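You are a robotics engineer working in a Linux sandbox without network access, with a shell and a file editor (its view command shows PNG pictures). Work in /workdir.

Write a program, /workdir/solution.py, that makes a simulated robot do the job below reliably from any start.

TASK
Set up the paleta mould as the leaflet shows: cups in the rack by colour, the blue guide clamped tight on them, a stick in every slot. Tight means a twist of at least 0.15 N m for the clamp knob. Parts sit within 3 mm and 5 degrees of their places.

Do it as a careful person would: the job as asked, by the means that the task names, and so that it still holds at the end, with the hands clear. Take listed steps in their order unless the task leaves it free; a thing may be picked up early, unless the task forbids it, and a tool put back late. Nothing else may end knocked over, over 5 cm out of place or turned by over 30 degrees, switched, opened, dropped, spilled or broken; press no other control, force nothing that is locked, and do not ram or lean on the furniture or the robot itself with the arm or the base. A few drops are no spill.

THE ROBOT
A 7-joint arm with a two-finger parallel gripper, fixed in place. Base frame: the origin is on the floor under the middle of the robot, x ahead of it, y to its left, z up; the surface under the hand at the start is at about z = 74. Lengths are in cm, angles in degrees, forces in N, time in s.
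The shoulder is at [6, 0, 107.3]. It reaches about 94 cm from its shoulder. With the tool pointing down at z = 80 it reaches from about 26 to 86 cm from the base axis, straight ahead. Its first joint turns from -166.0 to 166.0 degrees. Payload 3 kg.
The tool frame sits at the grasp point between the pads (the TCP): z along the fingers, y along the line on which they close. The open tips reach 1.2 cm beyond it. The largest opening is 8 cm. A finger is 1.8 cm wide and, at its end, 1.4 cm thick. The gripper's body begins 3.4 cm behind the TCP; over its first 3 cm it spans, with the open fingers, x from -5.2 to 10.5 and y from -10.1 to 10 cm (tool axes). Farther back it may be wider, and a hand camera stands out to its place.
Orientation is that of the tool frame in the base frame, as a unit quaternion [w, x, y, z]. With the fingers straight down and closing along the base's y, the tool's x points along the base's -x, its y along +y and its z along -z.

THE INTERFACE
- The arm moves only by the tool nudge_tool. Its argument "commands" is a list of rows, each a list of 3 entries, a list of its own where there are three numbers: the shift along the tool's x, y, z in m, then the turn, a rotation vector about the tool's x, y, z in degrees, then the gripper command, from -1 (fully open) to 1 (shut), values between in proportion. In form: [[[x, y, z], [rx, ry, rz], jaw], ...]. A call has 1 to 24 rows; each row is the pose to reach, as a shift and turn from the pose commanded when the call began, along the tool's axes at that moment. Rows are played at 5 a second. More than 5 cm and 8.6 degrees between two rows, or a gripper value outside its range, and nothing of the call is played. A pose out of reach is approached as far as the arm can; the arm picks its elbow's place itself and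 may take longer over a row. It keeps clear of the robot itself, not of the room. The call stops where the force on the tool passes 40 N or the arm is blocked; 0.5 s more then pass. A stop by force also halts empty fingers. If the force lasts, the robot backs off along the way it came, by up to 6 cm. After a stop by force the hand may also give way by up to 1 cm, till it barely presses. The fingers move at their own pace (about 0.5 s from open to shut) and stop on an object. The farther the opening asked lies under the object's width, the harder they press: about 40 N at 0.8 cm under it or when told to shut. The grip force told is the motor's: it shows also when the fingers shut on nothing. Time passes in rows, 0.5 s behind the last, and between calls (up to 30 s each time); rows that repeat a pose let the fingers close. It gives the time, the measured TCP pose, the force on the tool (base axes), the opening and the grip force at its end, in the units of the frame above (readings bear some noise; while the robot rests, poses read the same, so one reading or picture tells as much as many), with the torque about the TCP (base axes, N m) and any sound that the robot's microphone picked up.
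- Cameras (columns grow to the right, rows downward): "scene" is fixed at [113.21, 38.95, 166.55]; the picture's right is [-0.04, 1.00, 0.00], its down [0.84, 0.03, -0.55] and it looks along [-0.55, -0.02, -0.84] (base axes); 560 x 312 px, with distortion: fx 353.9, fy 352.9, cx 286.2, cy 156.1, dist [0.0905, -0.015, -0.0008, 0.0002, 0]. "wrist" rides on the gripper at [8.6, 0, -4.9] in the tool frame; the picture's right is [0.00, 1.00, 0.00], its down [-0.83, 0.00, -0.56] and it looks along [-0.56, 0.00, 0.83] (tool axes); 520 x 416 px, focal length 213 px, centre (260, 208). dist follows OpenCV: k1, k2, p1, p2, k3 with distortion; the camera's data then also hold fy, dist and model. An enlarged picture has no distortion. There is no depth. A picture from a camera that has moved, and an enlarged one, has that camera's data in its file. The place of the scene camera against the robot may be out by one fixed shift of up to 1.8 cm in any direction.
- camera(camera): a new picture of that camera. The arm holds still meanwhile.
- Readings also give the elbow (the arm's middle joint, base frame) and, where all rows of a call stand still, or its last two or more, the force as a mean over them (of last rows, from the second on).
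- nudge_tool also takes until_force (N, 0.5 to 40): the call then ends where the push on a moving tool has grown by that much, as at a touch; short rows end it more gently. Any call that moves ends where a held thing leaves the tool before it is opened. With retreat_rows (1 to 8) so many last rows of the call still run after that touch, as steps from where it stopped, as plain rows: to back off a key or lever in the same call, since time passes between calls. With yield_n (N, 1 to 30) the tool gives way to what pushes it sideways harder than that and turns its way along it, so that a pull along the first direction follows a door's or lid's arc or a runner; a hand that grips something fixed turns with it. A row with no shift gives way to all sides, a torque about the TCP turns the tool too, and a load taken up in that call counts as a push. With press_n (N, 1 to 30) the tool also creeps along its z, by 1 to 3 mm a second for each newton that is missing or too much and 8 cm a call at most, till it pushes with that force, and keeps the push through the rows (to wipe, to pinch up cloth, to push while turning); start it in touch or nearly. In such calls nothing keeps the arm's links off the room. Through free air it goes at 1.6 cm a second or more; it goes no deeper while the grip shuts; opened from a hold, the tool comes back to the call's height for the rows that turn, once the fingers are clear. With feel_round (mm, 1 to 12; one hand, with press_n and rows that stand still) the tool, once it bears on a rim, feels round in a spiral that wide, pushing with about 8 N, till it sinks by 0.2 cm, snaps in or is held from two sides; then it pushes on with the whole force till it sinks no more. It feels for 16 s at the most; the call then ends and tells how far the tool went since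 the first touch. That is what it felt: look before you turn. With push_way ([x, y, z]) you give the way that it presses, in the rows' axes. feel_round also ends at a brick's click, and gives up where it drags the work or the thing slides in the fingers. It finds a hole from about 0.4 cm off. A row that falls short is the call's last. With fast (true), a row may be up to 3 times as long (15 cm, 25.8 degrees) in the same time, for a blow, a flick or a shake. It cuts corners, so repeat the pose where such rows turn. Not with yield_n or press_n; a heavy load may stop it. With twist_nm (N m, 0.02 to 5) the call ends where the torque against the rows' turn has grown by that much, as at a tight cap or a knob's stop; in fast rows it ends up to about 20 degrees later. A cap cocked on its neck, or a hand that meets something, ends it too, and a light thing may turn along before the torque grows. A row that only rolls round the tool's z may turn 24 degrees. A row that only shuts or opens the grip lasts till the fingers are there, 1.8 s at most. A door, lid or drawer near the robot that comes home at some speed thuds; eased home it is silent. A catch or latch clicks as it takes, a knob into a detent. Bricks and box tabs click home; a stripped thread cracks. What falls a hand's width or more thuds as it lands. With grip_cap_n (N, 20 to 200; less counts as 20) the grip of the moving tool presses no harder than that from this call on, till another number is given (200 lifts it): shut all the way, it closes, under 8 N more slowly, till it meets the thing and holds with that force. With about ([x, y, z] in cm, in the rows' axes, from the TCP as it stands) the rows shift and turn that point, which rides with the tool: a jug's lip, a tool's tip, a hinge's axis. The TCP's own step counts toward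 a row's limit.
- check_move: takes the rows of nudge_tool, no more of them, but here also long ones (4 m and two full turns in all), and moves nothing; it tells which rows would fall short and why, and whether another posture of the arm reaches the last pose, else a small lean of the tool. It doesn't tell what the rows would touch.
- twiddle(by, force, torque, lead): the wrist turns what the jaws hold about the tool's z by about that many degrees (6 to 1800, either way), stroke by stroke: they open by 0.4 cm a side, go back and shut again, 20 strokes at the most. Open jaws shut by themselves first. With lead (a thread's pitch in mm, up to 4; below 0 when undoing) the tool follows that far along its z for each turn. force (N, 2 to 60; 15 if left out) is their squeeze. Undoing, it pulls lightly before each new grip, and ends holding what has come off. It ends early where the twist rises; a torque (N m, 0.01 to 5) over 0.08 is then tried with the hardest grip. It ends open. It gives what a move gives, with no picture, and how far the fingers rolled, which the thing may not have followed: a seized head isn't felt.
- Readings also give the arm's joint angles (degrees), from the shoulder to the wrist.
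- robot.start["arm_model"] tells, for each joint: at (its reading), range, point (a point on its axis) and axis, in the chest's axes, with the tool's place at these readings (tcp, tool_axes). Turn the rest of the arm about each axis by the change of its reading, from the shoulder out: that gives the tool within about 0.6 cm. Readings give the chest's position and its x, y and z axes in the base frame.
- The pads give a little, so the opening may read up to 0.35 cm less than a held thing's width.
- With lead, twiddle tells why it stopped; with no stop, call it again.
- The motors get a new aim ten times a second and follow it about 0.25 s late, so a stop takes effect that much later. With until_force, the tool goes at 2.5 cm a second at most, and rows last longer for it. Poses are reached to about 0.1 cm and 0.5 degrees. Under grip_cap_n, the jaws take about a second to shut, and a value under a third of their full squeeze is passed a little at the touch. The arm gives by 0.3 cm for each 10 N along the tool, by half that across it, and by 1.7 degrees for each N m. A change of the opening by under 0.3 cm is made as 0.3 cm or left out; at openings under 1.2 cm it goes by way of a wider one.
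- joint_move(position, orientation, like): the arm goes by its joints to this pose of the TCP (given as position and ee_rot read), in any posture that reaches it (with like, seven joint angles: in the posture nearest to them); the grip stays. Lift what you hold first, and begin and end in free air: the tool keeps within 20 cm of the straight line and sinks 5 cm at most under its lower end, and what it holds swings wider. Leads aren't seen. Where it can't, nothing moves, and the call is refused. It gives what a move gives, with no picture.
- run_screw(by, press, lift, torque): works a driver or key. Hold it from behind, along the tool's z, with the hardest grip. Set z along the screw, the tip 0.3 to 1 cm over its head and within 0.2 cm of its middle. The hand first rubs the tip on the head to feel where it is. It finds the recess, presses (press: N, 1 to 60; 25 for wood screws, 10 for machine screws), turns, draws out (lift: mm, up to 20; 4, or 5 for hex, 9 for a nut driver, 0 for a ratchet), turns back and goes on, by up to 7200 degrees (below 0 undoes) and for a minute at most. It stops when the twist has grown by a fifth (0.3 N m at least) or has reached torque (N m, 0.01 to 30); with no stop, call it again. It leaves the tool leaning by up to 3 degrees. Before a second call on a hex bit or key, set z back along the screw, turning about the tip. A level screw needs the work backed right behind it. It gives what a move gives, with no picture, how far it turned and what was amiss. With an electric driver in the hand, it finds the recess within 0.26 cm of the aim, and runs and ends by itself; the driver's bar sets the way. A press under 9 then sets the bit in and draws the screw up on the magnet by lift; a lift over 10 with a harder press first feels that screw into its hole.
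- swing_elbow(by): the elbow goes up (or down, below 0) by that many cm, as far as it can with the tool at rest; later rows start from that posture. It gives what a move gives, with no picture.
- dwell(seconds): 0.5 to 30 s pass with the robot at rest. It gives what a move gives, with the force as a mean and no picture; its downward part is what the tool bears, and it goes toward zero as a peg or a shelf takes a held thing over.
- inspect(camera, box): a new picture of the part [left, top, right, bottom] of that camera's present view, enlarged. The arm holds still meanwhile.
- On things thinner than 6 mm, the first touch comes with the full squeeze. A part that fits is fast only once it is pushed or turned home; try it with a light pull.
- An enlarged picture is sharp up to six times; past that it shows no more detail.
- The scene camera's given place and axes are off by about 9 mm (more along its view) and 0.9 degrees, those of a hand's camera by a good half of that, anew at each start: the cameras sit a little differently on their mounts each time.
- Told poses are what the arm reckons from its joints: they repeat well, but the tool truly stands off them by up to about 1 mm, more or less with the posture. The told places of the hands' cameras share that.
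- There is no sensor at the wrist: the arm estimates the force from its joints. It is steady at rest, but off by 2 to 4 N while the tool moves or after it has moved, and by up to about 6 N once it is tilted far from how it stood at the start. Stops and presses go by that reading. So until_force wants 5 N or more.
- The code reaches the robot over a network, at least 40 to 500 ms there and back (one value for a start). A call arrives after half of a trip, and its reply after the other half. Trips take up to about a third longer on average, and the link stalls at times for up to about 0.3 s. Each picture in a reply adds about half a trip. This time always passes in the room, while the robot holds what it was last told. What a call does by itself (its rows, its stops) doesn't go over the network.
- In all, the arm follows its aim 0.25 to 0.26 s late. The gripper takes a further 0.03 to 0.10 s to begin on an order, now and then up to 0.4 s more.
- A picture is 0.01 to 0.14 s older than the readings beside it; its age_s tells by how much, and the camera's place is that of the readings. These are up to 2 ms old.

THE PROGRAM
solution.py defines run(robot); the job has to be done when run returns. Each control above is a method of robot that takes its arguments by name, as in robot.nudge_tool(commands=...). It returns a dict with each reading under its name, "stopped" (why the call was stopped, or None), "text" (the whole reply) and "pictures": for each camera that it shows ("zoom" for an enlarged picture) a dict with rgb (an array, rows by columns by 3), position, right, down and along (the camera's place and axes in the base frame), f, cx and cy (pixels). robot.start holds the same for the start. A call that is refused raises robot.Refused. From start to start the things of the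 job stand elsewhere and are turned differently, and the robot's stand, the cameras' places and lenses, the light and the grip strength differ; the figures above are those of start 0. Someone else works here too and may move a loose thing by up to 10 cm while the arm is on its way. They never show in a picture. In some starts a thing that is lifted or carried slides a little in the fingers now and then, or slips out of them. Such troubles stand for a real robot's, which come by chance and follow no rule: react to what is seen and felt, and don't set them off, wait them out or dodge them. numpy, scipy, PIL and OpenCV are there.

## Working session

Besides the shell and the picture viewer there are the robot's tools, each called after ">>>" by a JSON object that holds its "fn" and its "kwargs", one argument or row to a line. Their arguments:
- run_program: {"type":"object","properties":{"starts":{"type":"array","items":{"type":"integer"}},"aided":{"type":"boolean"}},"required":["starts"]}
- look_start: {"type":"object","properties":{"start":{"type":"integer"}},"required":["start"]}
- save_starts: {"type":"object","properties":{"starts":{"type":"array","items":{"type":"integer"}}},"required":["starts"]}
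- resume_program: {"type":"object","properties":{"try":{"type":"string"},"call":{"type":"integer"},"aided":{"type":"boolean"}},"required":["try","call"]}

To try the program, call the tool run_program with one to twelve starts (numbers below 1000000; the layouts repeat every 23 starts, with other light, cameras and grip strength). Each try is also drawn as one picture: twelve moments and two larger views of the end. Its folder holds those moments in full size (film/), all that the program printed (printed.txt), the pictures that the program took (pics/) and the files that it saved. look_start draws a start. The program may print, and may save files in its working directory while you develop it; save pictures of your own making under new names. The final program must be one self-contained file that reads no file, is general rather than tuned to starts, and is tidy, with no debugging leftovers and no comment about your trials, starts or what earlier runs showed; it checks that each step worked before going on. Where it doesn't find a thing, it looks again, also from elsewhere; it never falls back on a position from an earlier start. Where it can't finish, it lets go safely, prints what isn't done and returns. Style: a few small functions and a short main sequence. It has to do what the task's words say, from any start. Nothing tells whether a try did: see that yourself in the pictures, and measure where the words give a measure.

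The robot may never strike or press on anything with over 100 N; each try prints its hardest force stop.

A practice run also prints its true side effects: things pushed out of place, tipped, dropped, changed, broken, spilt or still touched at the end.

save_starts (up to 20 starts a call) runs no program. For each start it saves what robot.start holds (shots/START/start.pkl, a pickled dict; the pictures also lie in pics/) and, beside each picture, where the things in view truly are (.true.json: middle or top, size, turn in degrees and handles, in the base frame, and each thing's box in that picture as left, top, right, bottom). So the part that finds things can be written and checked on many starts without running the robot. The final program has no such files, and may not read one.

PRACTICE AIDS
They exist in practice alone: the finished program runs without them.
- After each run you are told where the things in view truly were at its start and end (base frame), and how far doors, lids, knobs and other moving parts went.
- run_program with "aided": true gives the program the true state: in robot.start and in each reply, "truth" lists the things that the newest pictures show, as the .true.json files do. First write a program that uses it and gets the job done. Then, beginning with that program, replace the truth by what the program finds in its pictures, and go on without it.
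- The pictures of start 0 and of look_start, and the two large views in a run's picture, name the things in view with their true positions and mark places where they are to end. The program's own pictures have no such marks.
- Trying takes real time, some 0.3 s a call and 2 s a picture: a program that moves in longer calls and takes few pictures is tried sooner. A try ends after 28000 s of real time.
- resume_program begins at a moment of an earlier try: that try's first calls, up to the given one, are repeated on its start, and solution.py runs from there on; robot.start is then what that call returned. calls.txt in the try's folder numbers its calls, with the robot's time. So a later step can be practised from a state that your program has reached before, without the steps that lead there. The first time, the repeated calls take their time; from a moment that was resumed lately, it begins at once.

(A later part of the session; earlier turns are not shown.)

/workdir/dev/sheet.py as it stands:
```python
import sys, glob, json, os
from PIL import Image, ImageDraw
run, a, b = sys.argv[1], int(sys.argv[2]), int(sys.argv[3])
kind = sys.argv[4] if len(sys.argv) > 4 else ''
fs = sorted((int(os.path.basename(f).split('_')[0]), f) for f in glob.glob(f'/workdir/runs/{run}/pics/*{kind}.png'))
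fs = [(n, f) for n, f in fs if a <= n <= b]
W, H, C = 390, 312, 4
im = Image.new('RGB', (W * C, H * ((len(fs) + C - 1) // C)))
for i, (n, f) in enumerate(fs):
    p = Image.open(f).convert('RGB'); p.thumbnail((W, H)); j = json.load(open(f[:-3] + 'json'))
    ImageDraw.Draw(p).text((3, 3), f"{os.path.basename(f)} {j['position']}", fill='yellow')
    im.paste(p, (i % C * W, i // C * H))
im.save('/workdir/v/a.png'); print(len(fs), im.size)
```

>>> {"fn": "run_program", "kwargs": {
  "starts": [1035,5,20,2,8,14]
}}

```text
start 1035: the program ran to its end; ended at 767 s after 283 calls; force stops 0; side effects: none; picture: runs/072_start1035/film.png
truly, at the start (base frame, cm): red paleta cup middle [65.9, 23.5, 79.6], turned -87.0 degrees; paleta stick middle [31.7, 63.5, 80.9], turned 135.0 degrees; red paleta cup middle [88.3, 18.8, 75.1], turned 40.0 degrees; paleta stick middle [27.5, 59.3, 80.9], turned 135.0 degrees; yellow paleta cup middle [54.5, 26.4, 79.6], turned -139.0 degrees; paleta stick middle [28.8, 66.5, 80.9], turned 135.0 degrees; yellow paleta cup middle [73.5, 44.7, 79.6], turned -25.0 degrees; paleta stick middle [24.5, 62.3, 80.9], turned 135.0 degrees; green paleta cup middle [76.4, 33.9, 79.6], turned 3.0 degrees; paleta stick middle [25.8, 69.5, 80.9], turned 135.0 degrees; green paleta cup middle [62.2, 15.5, 79.6], turned -15.0 degrees; paleta stick middle [21.5, 65.2, 80.9], turned 135.0 degrees; purple paleta cup middle [60.8, 31.8, 79.6], turned 135.0 degrees; paleta stick middle [22.8, 72.4, 80.9], turned 135.0 degrees; purple paleta cup middle [75.7, 22.0, 79.6], turned 150.0 degrees; paleta stick middle [18.6, 68.2, 80.9], turned 135.0 degrees
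truly, at the end (base frame, cm): red paleta cup middle [65.9, 23.5, 79.6], turned -87.0 degrees; paleta stick middle [31.7, 63.5, 80.9], turned 135.0 degrees; red paleta cup middle [88.3, 18.8, 75.1], turned 40.0 degrees; paleta stick middle [27.5, 59.3, 80.9], turned 135.0 degrees; yellow paleta cup middle [54.5, 26.4, 79.6], turned -139.0 degrees; paleta stick middle [28.8, 66.5, 80.9], turned 135.0 degrees; yellow paleta cup middle [73.6, 44.7, 79.6], turned -25.0 degrees; paleta stick middle [24.5, 62.2, 80.9], turned 135.0 degrees; green paleta cup middle [76.4, 33.9, 79.6], turned 3.0 degrees; paleta stick middle [25.8, 69.5, 80.9], turned 135.0 degrees; green paleta cup middle [62.2, 15.5, 79.6], turned -15.0 degrees; paleta stick middle [21.5, 65.2, 80.9], turned 135.0 degrees; purple paleta cup middle [60.8, 31.8, 79.6], turned 135.0 degrees; paleta stick middle [22.8, 72.4, 80.9], turned 135.0 degrees; purple paleta cup middle [75.7, 22.0, 79.6], turned 150.0 degrees; paleta stick middle [18.6, 68.2, 80.9], turned 135.0 degrees

start 5: the program ran to its end; ended at 689 s after 220 calls; force stops 0; side effects: none; picture: runs/072_start5/film.png
truly, at the start (base frame, cm): red paleta cup middle [62.1, -18.4, 79.6], turned 153.0 degrees; paleta stick middle [62.3, 32.5, 80.9], turned 90.0 degrees; red paleta cup middle [72.4, -25.0, 79.6], turned 61.0 degrees; paleta stick middle [56.3, 32.5, 80.9], turned 90.0 degrees; yellow paleta cup middle [52.9, -13.5, 79.6], turned 175.0 degrees; paleta stick middle [62.3, 36.7, 80.9], turned 90.0 degrees; yellow paleta cup middle [76.8, -11.4, 79.6], turned -142.0 degrees; paleta stick middle [56.3, 36.7, 80.9], turned 90.0 degrees; green paleta cup middle [77.0, -18.0, 79.6], turned -4.0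 degrees; paleta stick middle [62.3, 40.9, 80.9], turned 90.0 degrees; green paleta cup middle [50.7, -27.1, 79.6], turned -169.0 degrees; paleta stick middle [56.3, 40.9, 80.9], turned 90.0 degrees; purple paleta cup middle [60.5, -10.5, 79.6], turned 90.0 degrees; paleta stick middle [62.3, 45.1, 80.9], turned 90.0 degrees; purple paleta cup middle [59.0, -24.9, 79.6], turned -13.0 degrees; paleta stick middle [56.3, 45.1, 80.9], turned 90.0 degrees
truly, at the end (base frame, cm): red paleta cup middle [62.1, -18.4, 79.6], turned 153.0 degrees; paleta stick middle [62.3, 32.5, 80.9], turned 90.0 degrees; red paleta cup middle [72.4, -25.0, 79.6], turned 61.0 degrees; paleta stick middle [56.3, 32.5, 80.9], turned 90.0 degrees; yellow paleta cup middle [52.9, -13.5, 79.6], turned 175.0 degrees; paleta stick middle [62.3, 36.7, 80.9], turned 90.0 degrees; yellow paleta cup middle [76.8, -11.4, 79.6], turned -142.0 degrees; paleta stick middle [56.3, 36.7, 80.9], turned 90.0 degrees; green paleta cup middle [77.0, -18.0, 79.6], turned -4.0 degrees; paleta stick middle [62.3, 40.9, 80.9], turned 90.0 degrees; green paleta cup middle [50.7, -27.1, 79.6], turned -169.0 degrees; paleta stick middle [56.3, 40.9, 80.9], turned 90.0 degrees; purple paleta cup middle [60.5, -10.5, 79.6], turned 90.0 degrees; paleta stick middle [62.3, 45.1, 80.9], turned 90.0 degrees; purple paleta cup middle [59.0, -24.9, 79.6], turned -13.0 degrees; paleta stick middle [56.3, 45.1, 80.9], turned 90.0 degrees

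start 20: the program ran to its end; ended at 1442 s after 691 calls; force stops 0; side effects: none; picture: runs/072_start20/film.png
truly, at the start (base frame, cm): red paleta cup middle [69.3, 13.8, 79.6], turned -46.0 degrees; paleta stick middle [38.8, 56.5, 80.9], turned 135.0 degrees; red paleta cup middle [85.7, 24.9, 79.6], turned -136.0 degrees; paleta stick middle [34.6, 52.2, 80.9], turned 135.0 degrees; yellow paleta cup middle [61.0, 15.6, 79.6], turned 132.0 degrees; paleta stick middle [35.8, 59.4, 80.9], turned 135.0 degrees; yellow paleta cup middle [73.2, 30.0, 79.6], turned 135.0 degrees; paleta stick middle [31.6, 55.2, 80.9], turned 135.0 degrees; green paleta cup middle [81.7, 28.2, 79.6], turned 14.0 degrees; paleta stick middle [32.9, 62.4, 80.9], turned 135.0 degrees; green paleta cup middle [69.9, 4.4, 79.6], turned -141.0 degrees; paleta stick middle [28.6, 58.2, 80.9], turned 135.0 degrees; purple paleta cup middle [67.9, 24.7, 79.6], turned 135.0 degrees; paleta stick middle [29.9, 65.4, 80.9], turned 135.0 degrees; purple paleta cup middle [80.7, 11.4, 79.6], turned -132.0 degrees; paleta stick middle [25.6, 61.1, 80.9], turned 135.0 degrees
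truly, at the end (base frame, cm): red paleta cup middle [69.3, 13.8, 79.6], turned -46.0 degrees; paleta stick middle [38.8, 56.4, 80.9], turned 135.0 degrees; red paleta cup middle [85.7, 24.9, 79.6], turned -136.0 degrees; paleta stick middle [34.6, 52.2, 80.9], turned 135.0 degrees; yellow paleta cup middle [60.8, 15.4, 79.6], turned 133.0 degrees; paleta stick middle [35.8, 59.4, 80.9], turned 135.0 degrees; yellow paleta cup middle [73.2, 30.0, 79.6], turned 135.0 degrees; paleta stick middle [31.6, 55.2, 80.9], turned 135.0 degrees; green paleta cup middle [81.7, 28.2, 79.6], turned 14.0 degrees; paleta stick middle [32.9, 62.4, 80.9], turned 135.0 degrees; green paleta cup middle [69.9, 4.4, 79.6], turned -141.0 degrees; paleta stick middle [28.6, 58.1, 80.9], turned 135.0 degrees; purple paleta cup middle [67.9, 24.7, 79.6], turned 135.0 degrees; paleta stick middle [29.9, 65.4, 80.9], turned 135.0 degrees; purple paleta cup middle [80.7, 11.4, 79.6], turned -132.0 degrees; paleta stick middle [25.6, 61.1, 80.9], turned 135.0 degrees
EXC Trouble('the knob is out of reach')

start 2: the program ran to its end; ended at 926 s after 323 calls; force stops 0; side effects: none; picture: runs/072_start2/film.png
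truly, at the start (base frame, cm): red paleta cup middle [66.5, 19.2, 79.6], turned -148.0 degrees; paleta stick middle [35.2, 60.0, 80.9], turned 135.0 degrees; red paleta cup middle [89.7, 13.4, 76.4], turned -49.0 degrees; paleta stick middle [31.0, 55.8, 80.9], turned 135.0 degrees; yellow paleta cup middle [59.0, 20.6, 79.6], turned 2.0 degrees; paleta stick middle [32.3, 63.0, 80.9], turned 135.0 degrees; yellow paleta cup middle [79.2, 34.8, 79.6], turned -57.0 degrees; paleta stick middle [28.0, 58.7, 80.9], turned 135.0 degrees; green paleta cup middle [81.6, 23.6, 79.6], turned 139.0 degrees; paleta stick middle [29.3, 65.9, 80.9], turned 135.0 degrees; green paleta cup middle [73.5, 10.1, 79.6], turned -84.0 degrees; paleta stick middle [25.1, 61.7, 80.9], turned 135.0 degrees; purple paleta cup middle [68.5, 29.8, 79.6], turned -158.0 degrees; paleta stick middle [26.3, 68.9, 80.9], turned 135.0 degrees; purple paleta cup middle [78.6, 16.5, 79.6], turned 64.0 degrees; paleta stick middle [22.1, 64.7, 80.9], turned 135.0 degrees
truly, at the end (base frame, cm): red paleta cup middle [66.5, 19.2, 79.6], turned -148.0 degrees; paleta stick middle [35.2, 60.0, 80.9], turned 135.0 degrees; red paleta cup middle [89.7, 13.4, 76.4], turned -49.0 degrees; paleta stick middle [31.0, 55.7, 80.9], turned 135.0 degrees; yellow paleta cup middle [59.1, 20.6, 79.6], turned 2.0 degrees; paleta stick middle [32.3, 63.0, 80.9], turned 135.0 degrees; yellow paleta cup middle [79.2, 34.8, 79.6], turned -58.0 degrees; paleta stick middle [28.0, 58.7, 80.9], turned 135.0 degrees; green paleta cup middle [81.6, 23.6, 79.6], turned 139.0 degrees; paleta stick middle [29.3, 65.9, 80.9], turned 135.0 degrees; green paleta cup middle [73.6, 10.0, 79.6], turned -79.0 degrees; paleta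 stick middle [25.1, 61.7, 80.9], turned 135.0 degrees; purple paleta cup middle [68.5, 29.8, 79.6], turned -158.0 degrees; paleta stick middle [26.3, 68.9, 80.9], turned 135.0 degrees; purple paleta cup middle [78.6, 16.5, 79.6], turned 64.0 degrees; paleta stick middle [22.1, 64.7, 80.9], turned 135.0 degrees

start 8: the program ran to its end; ended at 898 s after 503 calls; force stops 0; side effects: none; picture: runs/072_start8/film.png
truly, at the start (base frame, cm): red paleta cup middle [68.1, 27.4, 79.6], turned 138.0 degrees; paleta stick middle [35.2, 67.1, 80.9], turned 135.0 degrees; red paleta cup middle [79.1, 33.1, 79.6], turned -165.0 degrees; paleta stick middle [31.0, 62.8, 80.9], turned 135.0 degrees; yellow paleta cup middle [62.6, 29.8, 79.6], turned -127.0 degrees; paleta stick middle [32.3, 70.0, 80.9], turned 135.0 degrees; yellow paleta cup middle [73.6, 43.1, 79.6], turned 84.0 degrees; paleta stick middle [28.0, 65.8, 80.9], turned 135.0 degrees; green paleta cup middle [80.9, 40.7, 79.6], turned -11.0 degrees; paleta stick middle [29.3, 73.0, 80.9], turned 135.0 degrees; green paleta cup middle [66.0, 19.8, 79.6], turned -178.0 degrees; paleta stick middle [25.1, 68.8, 80.9], turned 135.0 degrees; purple paleta cup middle [70.5, 33.4, 79.6], turned 74.0 degrees; paleta stick middle [26.3, 76.0, 80.9], turned 135.0 degrees; purple paleta cup middle [76.4, 20.8, 79.6], turned 79.0 degrees; paleta stick middle [22.1, 71.7, 80.9], turned 135.0 degrees
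truly, at the end (base frame, cm): red paleta cup middle [68.1, 27.4, 79.6], turned 138.0 degrees; paleta stick middle [35.2, 67.1, 80.9], turned 135.0 degrees; red paleta cup middle [79.1, 33.1, 79.6], turned -165.0 degrees; yellow paleta cup middle [62.6, 29.8, 79.6], turned -127.0 degrees; paleta stick middle [32.3, 70.0, 80.9], turned 135.0 degrees; yellow paleta cup middle [73.6, 43.1, 79.6], turned 84.0 degrees; green paleta cup middle [80.9, 40.7, 79.6], turned -11.0 degrees; paleta stick middle [29.3, 73.0, 80.9], turned 135.0 degrees; green paleta cup middle [66.0, 19.8, 79.6], turned -178.0 degrees; purple paleta cup middle [70.5, 33.4, 79.6], turned 74.0 degrees; paleta stick middle [26.3, 76.0, 80.9], turned 135.0 degrees; purple paleta cup middle [76.4, 20.8, 79.6], turned 79.0 degrees; stick guide middle [47.9, 46.7, 86.1], turned 135.0 degrees; clamp knob middle [58.0, 36.6, 86.4], turned 51.0 degrees; clamp knob middle [60.0, 70.6, 75.3], turned 142.0 degrees; paleta work board middle [52.0, 50.6, 76.1], turned 135.0 degrees
EXC Trouble('the knob is out of reach')

start 14: the program ran to its end; ended at 725 s after 272 calls; force stops 0; side effects: none; picture: runs/072_start14/film.png
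truly, at the start (base frame, cm): red paleta cup middle [33.5, 60.5, 79.6], turned -180.0 degrees; paleta stick middle [-17.5, 62.3, 80.9], turned -180.0 degrees; red paleta cup middle [44.3, 69.7, 79.6], turned 37.0 degrees; paleta stick middle [-17.5, 56.3, 80.9], turned -180.0 degrees; yellow paleta cup middle [25.5, 53.0, 79.6], turned -180.0 degrees; paleta stick middle [-21.7, 62.3, 80.9], turned -180.0 degrees; yellow paleta cup middle [25.6, 75.4, 79.6], turned -145.0 degrees; green paleta cup middle [38.6, 76.1, 79.6], turned -22.0 degrees; paleta stick middle [-25.9, 62.3, 80.9], turned -180.0 degrees; green paleta cup middle [47.4, 52.0, 78.4], turned 94.0 degrees; purple paleta cup middle [25.5, 60.5, 79.6], turned -180.0 degrees; paleta stick middle [-30.1, 62.3, 80.9], turned -180.0 degrees; purple paleta cup middle [54.4, 62.7, 75.1], turned -99.0 degrees; stick guide middle [6.0, 71.0, 77.9], turned -180.0 degrees; clamp knob middle [12.2, 80.8, 75.3], turned -1.0 degrees; clamp knob middle [-13.8, 73.4, 76.2], turned -126.0 degrees
truly, at the end (base frame, cm): red paleta cup middle [33.5, 60.5, 79.6], turned -180.0 degrees; paleta stick middle [-17.5, 62.3, 80.9], turned -180.0 degrees; red paleta cup middle [44.3, 69.7, 79.6], turned 37.0 degrees; paleta stick middle [-17.5, 56.3, 80.9], turned -180.0 degrees; yellow paleta cup middle [25.5, 53.0, 79.6], turned -180.0 degrees; paleta stick middle [-21.7, 62.3, 80.9], turned -180.0 degrees; yellow paleta cup middle [25.6, 75.4, 79.6], turned -145.0 degrees; paleta stick middle [-21.7, 56.3, 80.9], turned -180.0 degrees; green paleta cup middle [38.6, 76.1, 79.6], turned -22.0 degrees; paleta stick middle [-25.9, 62.3, 80.9], turned -180.0 degrees; green paleta cup middle [47.4, 52.0, 78.4], turned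 94.0 degrees; paleta stick middle [-25.9, 56.3, 80.9], turned -180.0 degrees; purple paleta cup middle [25.5, 60.5, 79.6], turned -180.0 degrees; paleta stick middle [-30.1, 62.3, 80.9], turned -180.0 degrees; purple paleta cup middle [54.4, 62.7, 75.1], turned -99.0 degrees; paleta stick middle [-30.1, 56.3, 80.9], turned -180.0 degrees
```

```bash
cd /workdir; for s in 20 8; do echo == $s; grep -E "knob|TROUBLE|felt|FAR|FETCH|RAKE" runs/072_start$s/out.txt | grep -v "load knob\|hover knob" | cut -c1-190 | head -48; done
```

```text
== 20
[32] seek knob 32 1.08 [ 15.37  41.38  -1.22   0.     0.   -39.31]
[32] seek knob 32 0.87 [ 25.86  26.23   0.87 166.47 -68.48  -0.  ]
[44] seek knob 7 0.89 [ 15.41  41.46  -1.22   0.     0.   -38.81]
[57] seek knob 7 0.96 [ 25.92  26.29   0.79 165.92 -69.78  -0.  ]
[57] FAR knob [ 25.87  26.35   0.79 165.9  -69.85  -0.  ] None
[57] FETCH knob 2.72 [ 25.87  26.35   0.79 165.9  -69.85  -0.  ] 85.87 [ -0.26   0.43  -0.28  11.28  20.03 -58.04] 2.0
[68] TROUBLE the knob is not in the hand [  25.51   26.05    4.58 -174.04  -15.74  -34.21] 0.0
[84] seek knob 7 0.96 [ 24.    26.06   0.78 165.85 -69.96  -0.  ]
[84] seek knob 20 0.98 [ 24.    26.06   0.84 166.63 -68.09  -0.  ]
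[97] seek knob 7 0.95 [ 24.02  26.07   0.72 159.43 -80.35  -1.14]
[97] FAR knob [ 23.97  26.14   0.72 159.4  -80.41  -1.15] None
[97] FETCH knob 2.62 [ 23.97  26.14   0.72 159.4  -80.41  -1.15] 83.95 [ -0.08   0.15  -0.01  10.87  17.18 -59.08] 2.0
[133] seek knob 7 0.9 [-18.08  47.72   0.87 165.59 -70.56  -0.  ]
[169] seek knob 7 0.89 [ 15.42  41.44  -1.23   0.     0.   -40.33]
[169] plan knob 2.1 [ 15.42  41.44  -1.23   0.     0.   -40.33] hold [ -0.16   0.     1.98   0.   165.     0.  ] 2.8 stop [ 0.   14.2  10.75  0.    0.   -0.  ]
[195] seated knob True 1.06 [ 0.02 -0.01  0.01  0.04  0.04  0.05]
[218] knob height 0.05 0.36
[219] plan knob 12.23 [-17.67  47.89   0.87 165.39 -71.03  -0.  ] hold [  0.47   0.     0.52   0.   -28.     0.  ] 2.8 stop [ -0.9   -7.54  11.51 -24.45  87.57  24.45]
[257] seek knob 7 0.9 [ -0.95  -7.72  11.38 -23.21  87.81  23.21]
[257] plan knob 5.82 [ -0.95  -7.72  11.38 -23.21  87.81  23.21] hold [ -0.45   0.     1.8    0.   132.     0.  ] 2.8 stop [ 0.    7.   10.1   0.    0.   -0.12]
[293] seek knob 7 0.91 [   0.86    6.85   10.46   63.87   -4.18 -162.12]
[293] plan knob 1.6 [   0.86    6.85   10.46   63.87   -4.18 -162.12] hold [   0.39    0.      1.86   -0.   -140.     -0.  ] 2.8 stop [  0.   -14.2   10.75   0.     0.    -0.  ]
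[317] seated knob False 0.04 [ 0.   -0.03  0.05  0.02 -0.    0.  ]
[329] seek knob 7 0.1 [  0.07 -14.24  10.91  -0.01   0.02   0.02]
[329] seek knob 20 0.61 [  -4.72  -21.25    1.38 -101.16   41.4   101.16]
[341] seek knob 7 0.7 [ -4.7  -21.3    1.16 -99.86  35.37  98.19]
[341] TROUBLE the knob is out of reach [  -5.43  -21.47   15.34  138.37 -102.24   14.75] 4.04
[354] seek knob 7 0.77 [  -4.7   -21.3     1.31 -100.94   41.65  100.94]
[354] TROUBLE the knob is out of reach [  -5.35  -21.47   15.05  138.77 -102.88   14.6 ] 4.04
[367] seek knob 7 0.83 [ -4.71 -21.32   1.18 -99.22  44.03 103.8 ]
[367] TROUBLE the knob is out of reach [  -5.27  -21.5    15.24  138.39 -102.43   14.51] 4.04
[380] seek knob 7 0.47 [ -6.47 -20.75   0.75  -6.89  58.22  12.31]
[380] seek knob 20 0.86 [  -4.66  -21.29    1.34 -101.66   40.81  101.66]
[393] seek knob 7 0.65 [ -4.7  -21.3    1.16 -96.5   50.23 110.63]
[393] TROUBLE the knob is out of reach [  -5.4   -21.42   15.21  138.39 -102.51   14.14] 4.04
[406] seek knob 7 0.8 [ -4.72 -21.3    1.18 -97.49  46.59 106.59]
[406] TROUBLE the knob is out of reach [  -5.39  -21.56   15.11  138.23 -102.07   14.74] 4.04
[419] seek knob 7 0.79 [ -4.69 -21.31   1.19 -99.63  50.91 107.66]
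[419] TROUBLE the knob is out of reach [  -5.38  -21.44   15.09  138.59 -102.19   14.44] 4.04
[432] seek knob 7 0.75 [ -4.72 -21.32   1.2  -98.81  41.21 101.09]
[432] TROUBLE the knob is out of reach [  -5.32  -21.47   15.15  137.9  -102.88   15.16] 4.04
[446] seek knob 7 0.86 [  -4.68  -21.31    1.3  -100.93   41.67  100.93]
[446] TROUBLE the knob is out of reach [  -5.4   -21.47   15.07  138.74 -102.32   14.35] 4.04
[461] seek knob 7 0.8 [  -4.7   -21.31    1.3  -100.6    42.05  100.6 ]
[461] TROUBLE the knob is out of reach [  -5.33  -21.52   15.17  138.3  -102.11   14.46] 4.04
[475] seek knob 7 0.82 [  -4.69  -21.31    1.29 -100.8    41.81  100.8 ]
[475] TROUBLE the knob is out of reach [  -5.35  -21.65   15.14  138.1  -102.97   15.1 ] 4.04
[489] seek knob 7 0.8 [ -4.71 -21.31   1.17 -98.05  36.57  99.95]
== 8
[37] seek knob 32 1.03 [ 21.31  -2.68  -0.07   0.     0.   -42.84]
[37] seek knob 32 0.84 [24.15  8.54  0.14  2.04 89.98 -2.04]
[48] seek knob 7 0.99 [ 21.35  -2.68  -0.08   0.     0.   -41.67]
[48] FAR knob [ 21.34  -2.73  -0.08   0.     0.   -41.61] 2.93
[48] FETCH knob 1.58 [ 21.34  -2.73  -0.08   0.     0.   -41.61] 84.02 [  -0.41   -0.12    2.08 -171.67  -25.71  -33.37] 3.0
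[83] seek knob 7 0.94 [-19.93  42.3   -1.24   0.     0.   -39.16]
[98] seek knob 7 0.89 [ 24.33   8.34  -0.06 -11.62  86.76  -1.67]
[98] FAR knob [ 24.31   8.28  -0.06 -11.66  86.76  -1.63] None
[122] plan knob 0.65 [-20.03  42.23  -1.24   0.     0.   -39.07] hold [ -0.     0.     1.65   0.   180.     0.  ] 2.8 stop [  0.   -14.2   10.75   0.     0.     0.  ]
[149] seated knob True 1.06 [-0.05 -0.   -0.02 -0.   -0.15 -0.01]
[173] knob height -0.02 0.5
[174] TROUBLE the knob is out of reach [  0.03 -14.16  17.21  15.9  178.41   0.98] 4.26
[185] seek knob 7 0.93 [24.39  8.31 -0.03 -0.63 87.64  8.69]
[185] TROUBLE the knob is out of reach [ 18.76   2.25  15.1  -61.24 157.01   6.75] 4.26
[198] seek knob 7 0.95 [24.39  8.33 -0.01 -7.68 87.73  1.57]
[198] TROUBLE the knob is out of reach [ 18.73   2.04  15.1  -60.91 157.27   6.44] 4.26
[211] seek knob 7 0.89 [24.4   8.31 -0.03 -2.34 87.07  6.28]
[211] TROUBLE the knob is out of reach [ 18.68   2.11  15.12 -61.21 157.11   6.41] 4.26
[225] seek knob 7 0.95 [ 24.39   8.31  -0.01 -11.66  86.72  -2.84]
[225] TROUBLE the knob is out of reach [ 18.63   2.11  15.2  -61.06 156.97   6.45] 4.26
[238] seek knob 7 0.95 [ 24.43   8.32  -0.05 -10.93  87.55  -2.13]
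[238] TROUBLE the knob is out of reach [ 18.62   2.01  15.19 -61.16 156.97   6.39] 4.26
[251] seek knob 7 0.9 [24.43  8.32 -0.06  1.35 88.05 11.02]
[251] TROUBLE the knob is out of reach [ 18.81   2.02  15.16 -61.5  157.28   6.24] 4.26
[264] seek knob 7 0.95 [ 24.43   8.31  -0.07 -10.34  87.42  -1.35]
[264] TROUBLE the knob is out of reach [ 18.75   2.09  15.14 -61.54 157.36   6.72] 4.26
[277] seek knob 7 0.96 [24.42  8.32 -0.02 -6.23 87.44  3.22]
[277] TROUBLE the knob is out of reach [ 18.75   2.12  15.1  -61.38 157.26   6.39] 4.26
[290] seek knob 7 0.85 [24.44  8.31 -0.03 -3.59 87.46  6.77]
[290] TROUBLE the knob is out of reach [ 18.69   2.19  15.16 -61.33 156.96   6.3 ] 4.26
[303] seek knob 7 0.95 [24.4   8.32 -0.01 -8.73 87.39  0.44]
[303] TROUBLE the knob is out of reach [ 18.78   2.12  15.23 -61.1  157.23   6.51] 4.26
[316] seek knob 7 0.96 [24.35  8.31  0.07 -5.3  89.89  5.3 ]
[316] TROUBLE the knob is out of reach [ 18.62   2.11  15.12 -61.38 157.25   6.12] 4.26
[329] seek knob 7 0.79 [24.34  8.28  0.12 -8.96 89.68  8.96]
[329] TROUBLE the knob is out of reach [ 18.65   2.17  15.16 -61.6  157.11   6.38] 4.26
[342] seek knob 7 0.95 [24.43  8.32 -0.09 -8.01 87.61  0.95]
[342] TROUBLE the knob is out of reach [ 18.61   2.1   15.31 -61.07 157.33   6.66] 4.26
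[356] seek knob 7 0.89 [ 24.43   8.33  -0.06 -11.37  87.08  -2.69]
[356] TROUBLE the knob is out of reach [ 18.68   2.04  15.06 -61.46 157.29   6.39] 4.26
[369] seek knob 7 0.82 [ 24.37   8.33  -0.02 -13.04  86.36  -4.01]
[369] TROUBLE the knob is out of reach [ 18.72   2.17  15.   -61.67 156.85   6.39] 4.26
[382] seek knob 7 0.95 [24.39  8.3  -0.01 -0.63 87.9   9.71]
[382] TROUBLE the knob is out of reach [ 18.62   2.09  15.15 -61.39 157.33   6.5 ] 4.26
[395] seek knob 7 0.92 [24.4   8.32 -0.01 -1.62 87.64  7.6 ]
[395] TROUBLE the knob is out of reach [ 18.64   2.06  15.15 -61.84 156.94   6.37] 4.26
[409] seek knob 7 0.94 [24.42  8.32 -0.05  0.86 87.72  9.87]
[409] TROUBLE the knob is out of reach [ 18.67   2.08  15.24 -61.53 157.42   6.2 ] 4.26
```

```bash
cd /workdir && for s in 1035 5 2 14; do echo == $s; grep -E "plan knob|seated knob|TROUBLE|felt|FETCH|RAKE|knob height" runs/072_start$s/out.txt | sed 's/  */ /g' | cut -c1-170 | head -24; done
```

```text
== 1035
[63] FETCH knob 1.73 [ 18.06 32.33 -0.05 0. 0. -51.46] 83.68 [ -0.19 -0.34 2.11 -145.45 -86.57 -23.04] 3.0
[143] plan knob 0.64 [-19.6 41.88 -1.24 0. 0. -43.37] hold [ -0. 0. 1.65 0. 180. 0. ] 2.8 stop [ 0. 14.2 10.75 0. 0. -0. ]
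[166] felt [ 0.02 0.1 -0.04 -0.03 -0.19 0.13]
[170] seated knob True 1.03 [-0.11 0.05 0.08 -0.04 -0.08 0.05]
[193] knob height -0.02 0.39
[194] plan knob 6.95 [ 22.97 6.8 0.23 -15.4 89.04 15.4 ] hold [-0.58 0. 1.24 0. 75. 0. ] 2.8 stop [ -0.69 -6.21 11.51 38.34 83.95 -38.34]
[229] plan knob 2.68 [ -0.36 -6.02 11.43 36.34 84.58 -36.34] hold [ 0.39 0. 1.86 -0. -140. -0. ] 2.8 stop [ 0. -14.2 10.75 0. 0. 0. ]
[254] felt [-0.33 0.03 0.04 -0.03 -0.32 0.25]
[258] seated knob True 0.94 [-0.12 0.07 -0.05 -0.1 0.09 -0.11]
[281] knob height -0.13 0.4
== 5
[81] plan knob 1.36 [18.68 31.83 -0.11 0. 0. 1.42] hold [ -0.16 0. 1.98 0. 165. 0. ] 2.8 stop [ 0. -14.2 10.75 0. 0. -0. ]
[106] seated knob True 1.11 [ 0.03 -0.07 -0.08 -0. 0.18 -0.03]
[130] knob height -0.06 0.44
[131] plan knob 7.36 [ 12.84 41.28 -0.12 -71.42 71.93 79.69] hold [-1. 0. 1.4 0. 90. 0. ] 2.8 stop [-1.05 -7.05 11.51 -1.97 89.98 1.97]
[165] plan knob 2.63 [-1.23 -6.88 11.36 -3.21 89.96 3.21] hold [ -0.28 0. 1.93 0. 152. 0. ] 2.8 stop [ 0. 14.2 10.75 0. 0. -0. ]
[188] felt [ 0.03 0.17 -0.03 -0.11 0.13 -0.26]
[192] seated knob True 0.94 [ 0.02 0.1 -0.04 -0. 0.14 -0.05]
[218] knob height -0.08 0.45
== 2
[70] RAKE knob inf green cup False 4.01 [22.95 35.18 0.1 -0.01 90. 0.01] [ 25.3 38.15 0.02 20.33 -18.3 -82.56] [ 1.93 -18.4 0. ]
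[93] RAKED [24.83 17.28 0.1 -0.01 90. 0.01] [-1.5 0.5 -0.8]
[124] FETCH knob 2.57 [25. 17.02 0.04 -2.41 87.37 8.92] 85.27 [ -0.58 0.06 0.7 108.31 -8.73 142.24] 3.0
[183] plan knob 0.72 [ 17.98 21.64 -0.02 0. 0. -46.19] hold [ -0. 0. 1.65 0. 180. 0. ] 2.8 stop [-0. 14.2 10.75 0. 0. 0. ]
[207] felt [-0.11 0.18 0.04 0.07 -0.16 0.04]
[211] seated knob True 1.15 [-0.08 0.12 0.07 0.06 -0.05 0.02]
[234] knob height 0.06 0.31
[235] plan knob 6.08 [ -18.79 44.73 0.16 101.38 41.15 -101.38] hold [ 0.6 0. 1.4 -0. -90. -0. ] 2.8 stop [ 0.68 7.8 11.51 97.61 45.39 -97.61]
[270] plan knob 2.56 [ 0.81 7.86 11.4 98.1 44.85 -98.1 ] hold [ 0.39 0. 1.86 -0. -140. -0. ] 2.8 stop [ -0. -14.2 10.75 0. 0. -0. ]
[294] felt [-0.24 0.05 -0.02 -0.36 0.1 0.2 ]
[298] seated knob True 0.97 [-0.09 0.07 0.07 -0.04 -0.07 -0.2 ]
[321] knob height -0.02 0.47
== 14
[102] plan knob 1.25 [ 16.62 19.8 -0.12 8.11 -6.91 -92.65] hold [ 0.16 0. 1.98 -0. -165. -0. ] 2.8 stop [ 0. -14.2 10.75 0. 0. 0. ]
[125] felt [ 0.04 -0.19 -0.06 -0.29 -0.36 0.1 ]
[129] seated knob True 1.02 [ 0. -0.13 0.05 -0.02 -0.05 0.06]
[152] knob height 0.01 0.45
[153] plan knob 6.96 [22.9 -6.17 -0.05 -2.24 88.8 -4.66] hold [-0.97 0. 1.14 0. 75. 0. ] 2.8 stop [ 0.83 6.36 11.51 -105.56 36.05 105.56]
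[198] plan knob 2.9 [ 1. 6.13 11.37 -105.71 35.87 105.71] hold [ -0.28 0. 1.93 0. 152. 0. ] 2.8 stop [ 0. 14.2 10.75 0. 0. -0. ]
[231] felt [ 0.1 -0.25 0.86 0.03 0.04 -1.05]
[239] felt [ 0.08 0.11 -0.14 0.15 -0.21 0. ]
[243] seated knob True 0.94 [-0.09 0.1 -0.1 -0.05 0.13 0.02]
[270] knob height -0.03 0.38
```

```bash
cd /workdir && awk -F'[][]' '$2>=257 && $2<=320' runs/072_start20/out.txt | sed 's/  */ /g' | cut -c1-170; python3 dev/sheet.py 072_start20 257 320 zoom; grep -E "knob|FAR|FETCH|RAKE" runs/040_start8/out.txt | grep -v "load knob\|hover knob" | sed 's/  */ /g' | cut -c1-170 | head -24
```

```text
[257] seek knob 7 0.9 [ -0.95 -7.72 11.38 -23.21 87.81 23.21]
[257] plan knob 5.82 [ -0.95 -7.72 11.38 -23.21 87.81 23.21] hold [ -0.45 0. 1.8 0. 132. 0. ] 2.8 stop [ 0. 7. 10.1 0. 0. -0.12]
[261] hover knob 1.0 [-0. 0.03 -0.05 0.43 -0. -0. ]
[261] links [ 43.2 40.1 -4.8 83.2 -20.4 91.9 -30.3] 11.19
[263] lower False [-0.02 -0.02 0.02 0.11 -0.22 0.23] [-1.7 1. 1.6]
[264] grip 2.64 [-0.02 -0.02 0.02 0.11 -0.22 0.23] [ 42.7 43.9 -4.4 83.7 -20.1 88.1 -28.6]
[267] load knob 0.86 0.63 [-0.02 0.01 0.02 -0.03 -1.1 -0.12] 2.64
[274] load knob 0.81 0.64 [ 0.01 0. 0.01 0.07 0.06 -0.14] 2.64
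[276] lower False [-0. -0.02 -0.01 -0.3 0.22 -0.15] [-2.7 -0.5 0.2]
[280] down 0.87 [-0.15 -0.01 -0.04 0. 0. -0.46]
[293] seek knob 7 0.91 [ 0.86 6.85 10.46 63.87 -4.18 -162.12]
[293] plan knob 1.6 [ 0.86 6.85 10.46 63.87 -4.18 -162.12] hold [ 0.39 0. 1.86 -0. -140. -0. ] 2.8 stop [ 0. -14.2 10.75 0. 0. -0. ]
[297] hover knob 0.89 [-0.08 0.04 0.08 1.34 -0.16 1.45]
[297] links [ 48.3 15.3 -2.5 124.4 -6.1 37.3 0.8] 12.69
[299] lower False [-0.03 -0.03 -0.05 -0.11 -0.2 0.04] [-1.5 -0.9 0.1]
[300] grip 2.64 [-0.03 -0.03 -0.04 -0.11 -0.2 0.04] [ 50.3 20. -4.8 125.1 -4.9 31.7 -1.7]
[303] load knob 0.75 0.54 [ 0. 0.01 0.07 0.02 -2.92 0.28] 2.64
[309] load knob 0.92 0.37 [-1. 0.01 0.68 -0.12 -8.61 -0.09] 2.64
[310] sight 0.97 [ 0.09 -0.15 0.13]
[311] close [ 0.1 -0.13 0.09]
[313] lower False [-0.12 -0.02 0.08 -0.21 -0.27 -0.19] [-2. 0.8 2.6]
[315] ! nudge_tool t=689.4 None {'heard': 'thud'} [62.15, 26.09, 92.43] [30.5, 65.9, -1.0, 37.4, -13.9, 126.0, -19.2] 4.04
[317] seated knob False 0.04 [ 0. -0.03 0.05 0.02 -0. 0. ]
11 (1560, 936)
[36] seek knob 32 0.82 [ 21.32 -2.67 -0.06 0. 0. -46.57]
[36] seek knob 32 0.66 [24.26 8.64 0.13 4.99 89.9 -4.99]
[47] seek knob 7 0.89 [ 21.38 -2.62 -0.07 0. 0. -44.92]
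[47] FAR knob [ 21.38 -2.69 -0.07 0. 0. -44.93] 1.54 1.54 3.22
[81] seek knob 7 0.93 [-20.05 42.33 -1.24 0. 0. -51.71]
[96] seek knob 7 0.8 [24.27 8.35 0.07 -5.79 89.86 5.79]
[96] FAR knob [24.27 8.28 0.07 -5.78 89.87 5.78] inf inf None
[96] RAKE knob 4.21 [24.27 8.28 0.07 -5.78 89.87 5.78] [ 27.11 11.02 -0.01 17.08 -23.51 -106.05] [-2.01 -6.18 0. ]
[149] seek knob 7 0.8 [ 22.37 3.46 0.06 13.36 89.28 -13.36]
[149] FAR knob [ 22.37 3.4 0.06 13.37 89.28 -13.37] 4.98 inf None
[149] RAKE knob 2.71 [ 22.37 3.4 0.06 13.37 89.28 -13.37] [ 25.07 5.84 -0.39 11.62 -12.04 -91.42] [-0.09 -2.5 0. ]
[200] seek knob 7 0.78 [22.41 1.36 0.04 4.81 89.91 -4.81]
[200] FAR knob [22.41 1.29 0.04 4.82 89.91 -4.82] 3.3 inf None
[237] seek knob 7 0.83 [-20.61 25.02 0.07 42.45 82.55 -42.45]
[587] plan knob 0.64 [-20.23 42.32 -1.24 0. 0. -51.51] hold [ -0. 0. 1.65 0. 180. 0. ] 2.8 stop [ 0. -14.2 10.75 0. 0. -0. ]
[615] seated knob True 0.94 [-0.07 -0.05 -0.03 0.07 -0.06 -0.09]
[639] knob height 0.03 0.4
[640] plan knob 2.85 [-20.74 24.9 0.07 42.16 82.66 -42.16] hold [ -0.45 0. 1.8 0. 132. 0. ] 2.8 stop [ 0. 14.2 10.75 0. 0. -0. ]
[676] seated knob True 0.73 [ 0.05 0.03 -0.06 0.18 0.56 -0.06]
[703] knob height -0.04 0.42
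[704] CHECKPOINT knobs
```

View /workdir/v/a.png

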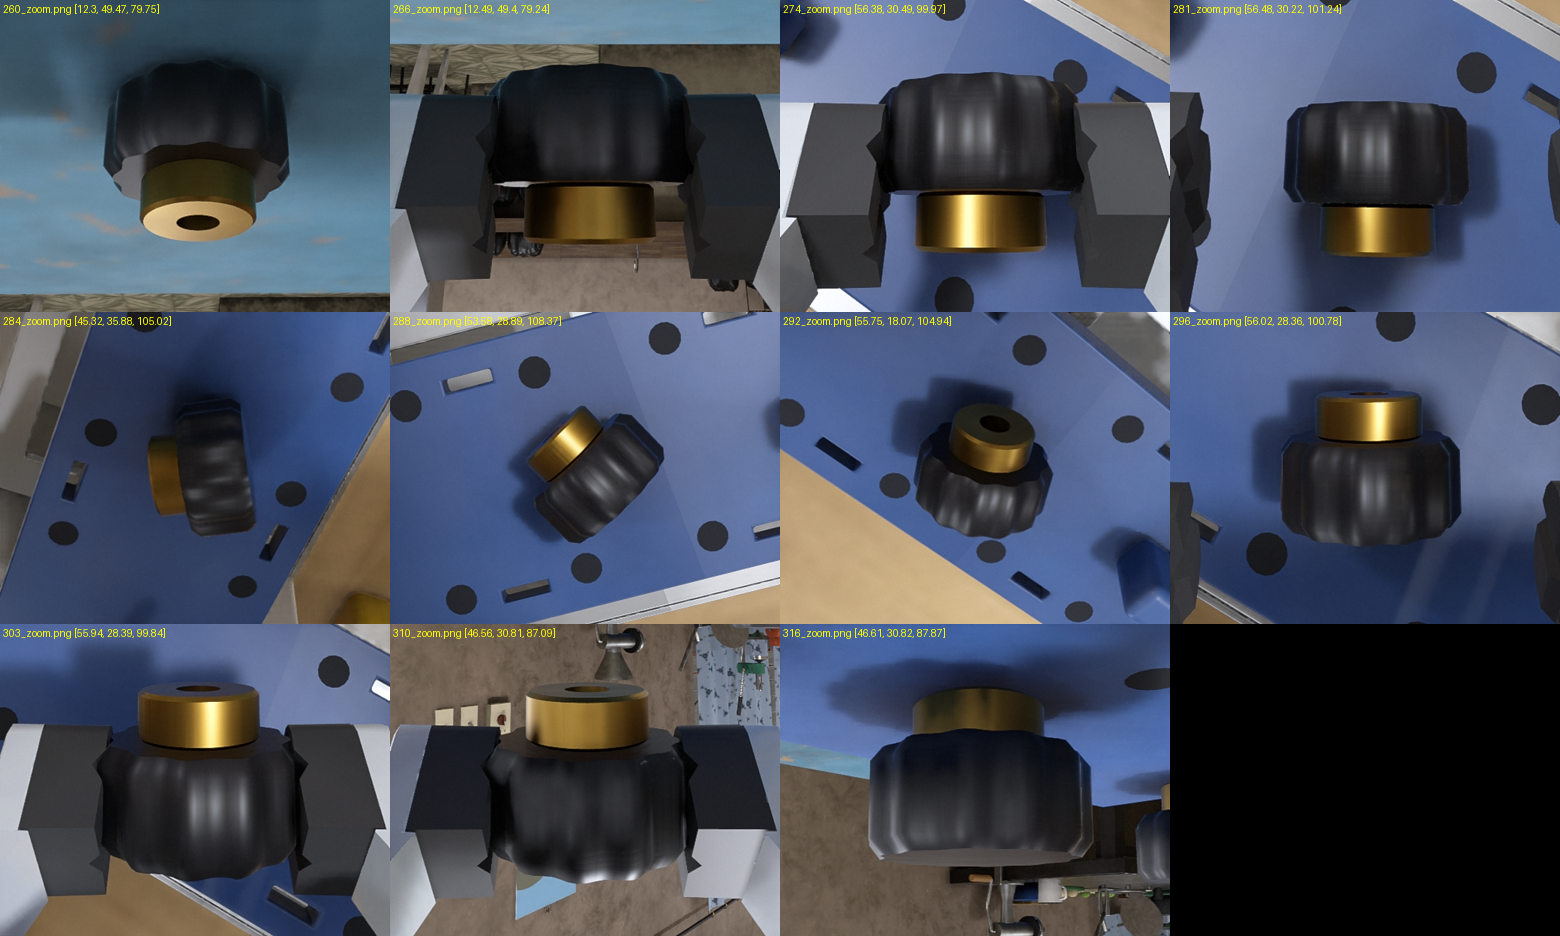

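```bash
cd /workdir && python3 dev/sheet.py 072_start20 318 358 zoom
```

```text
8 (1560, 624)
```

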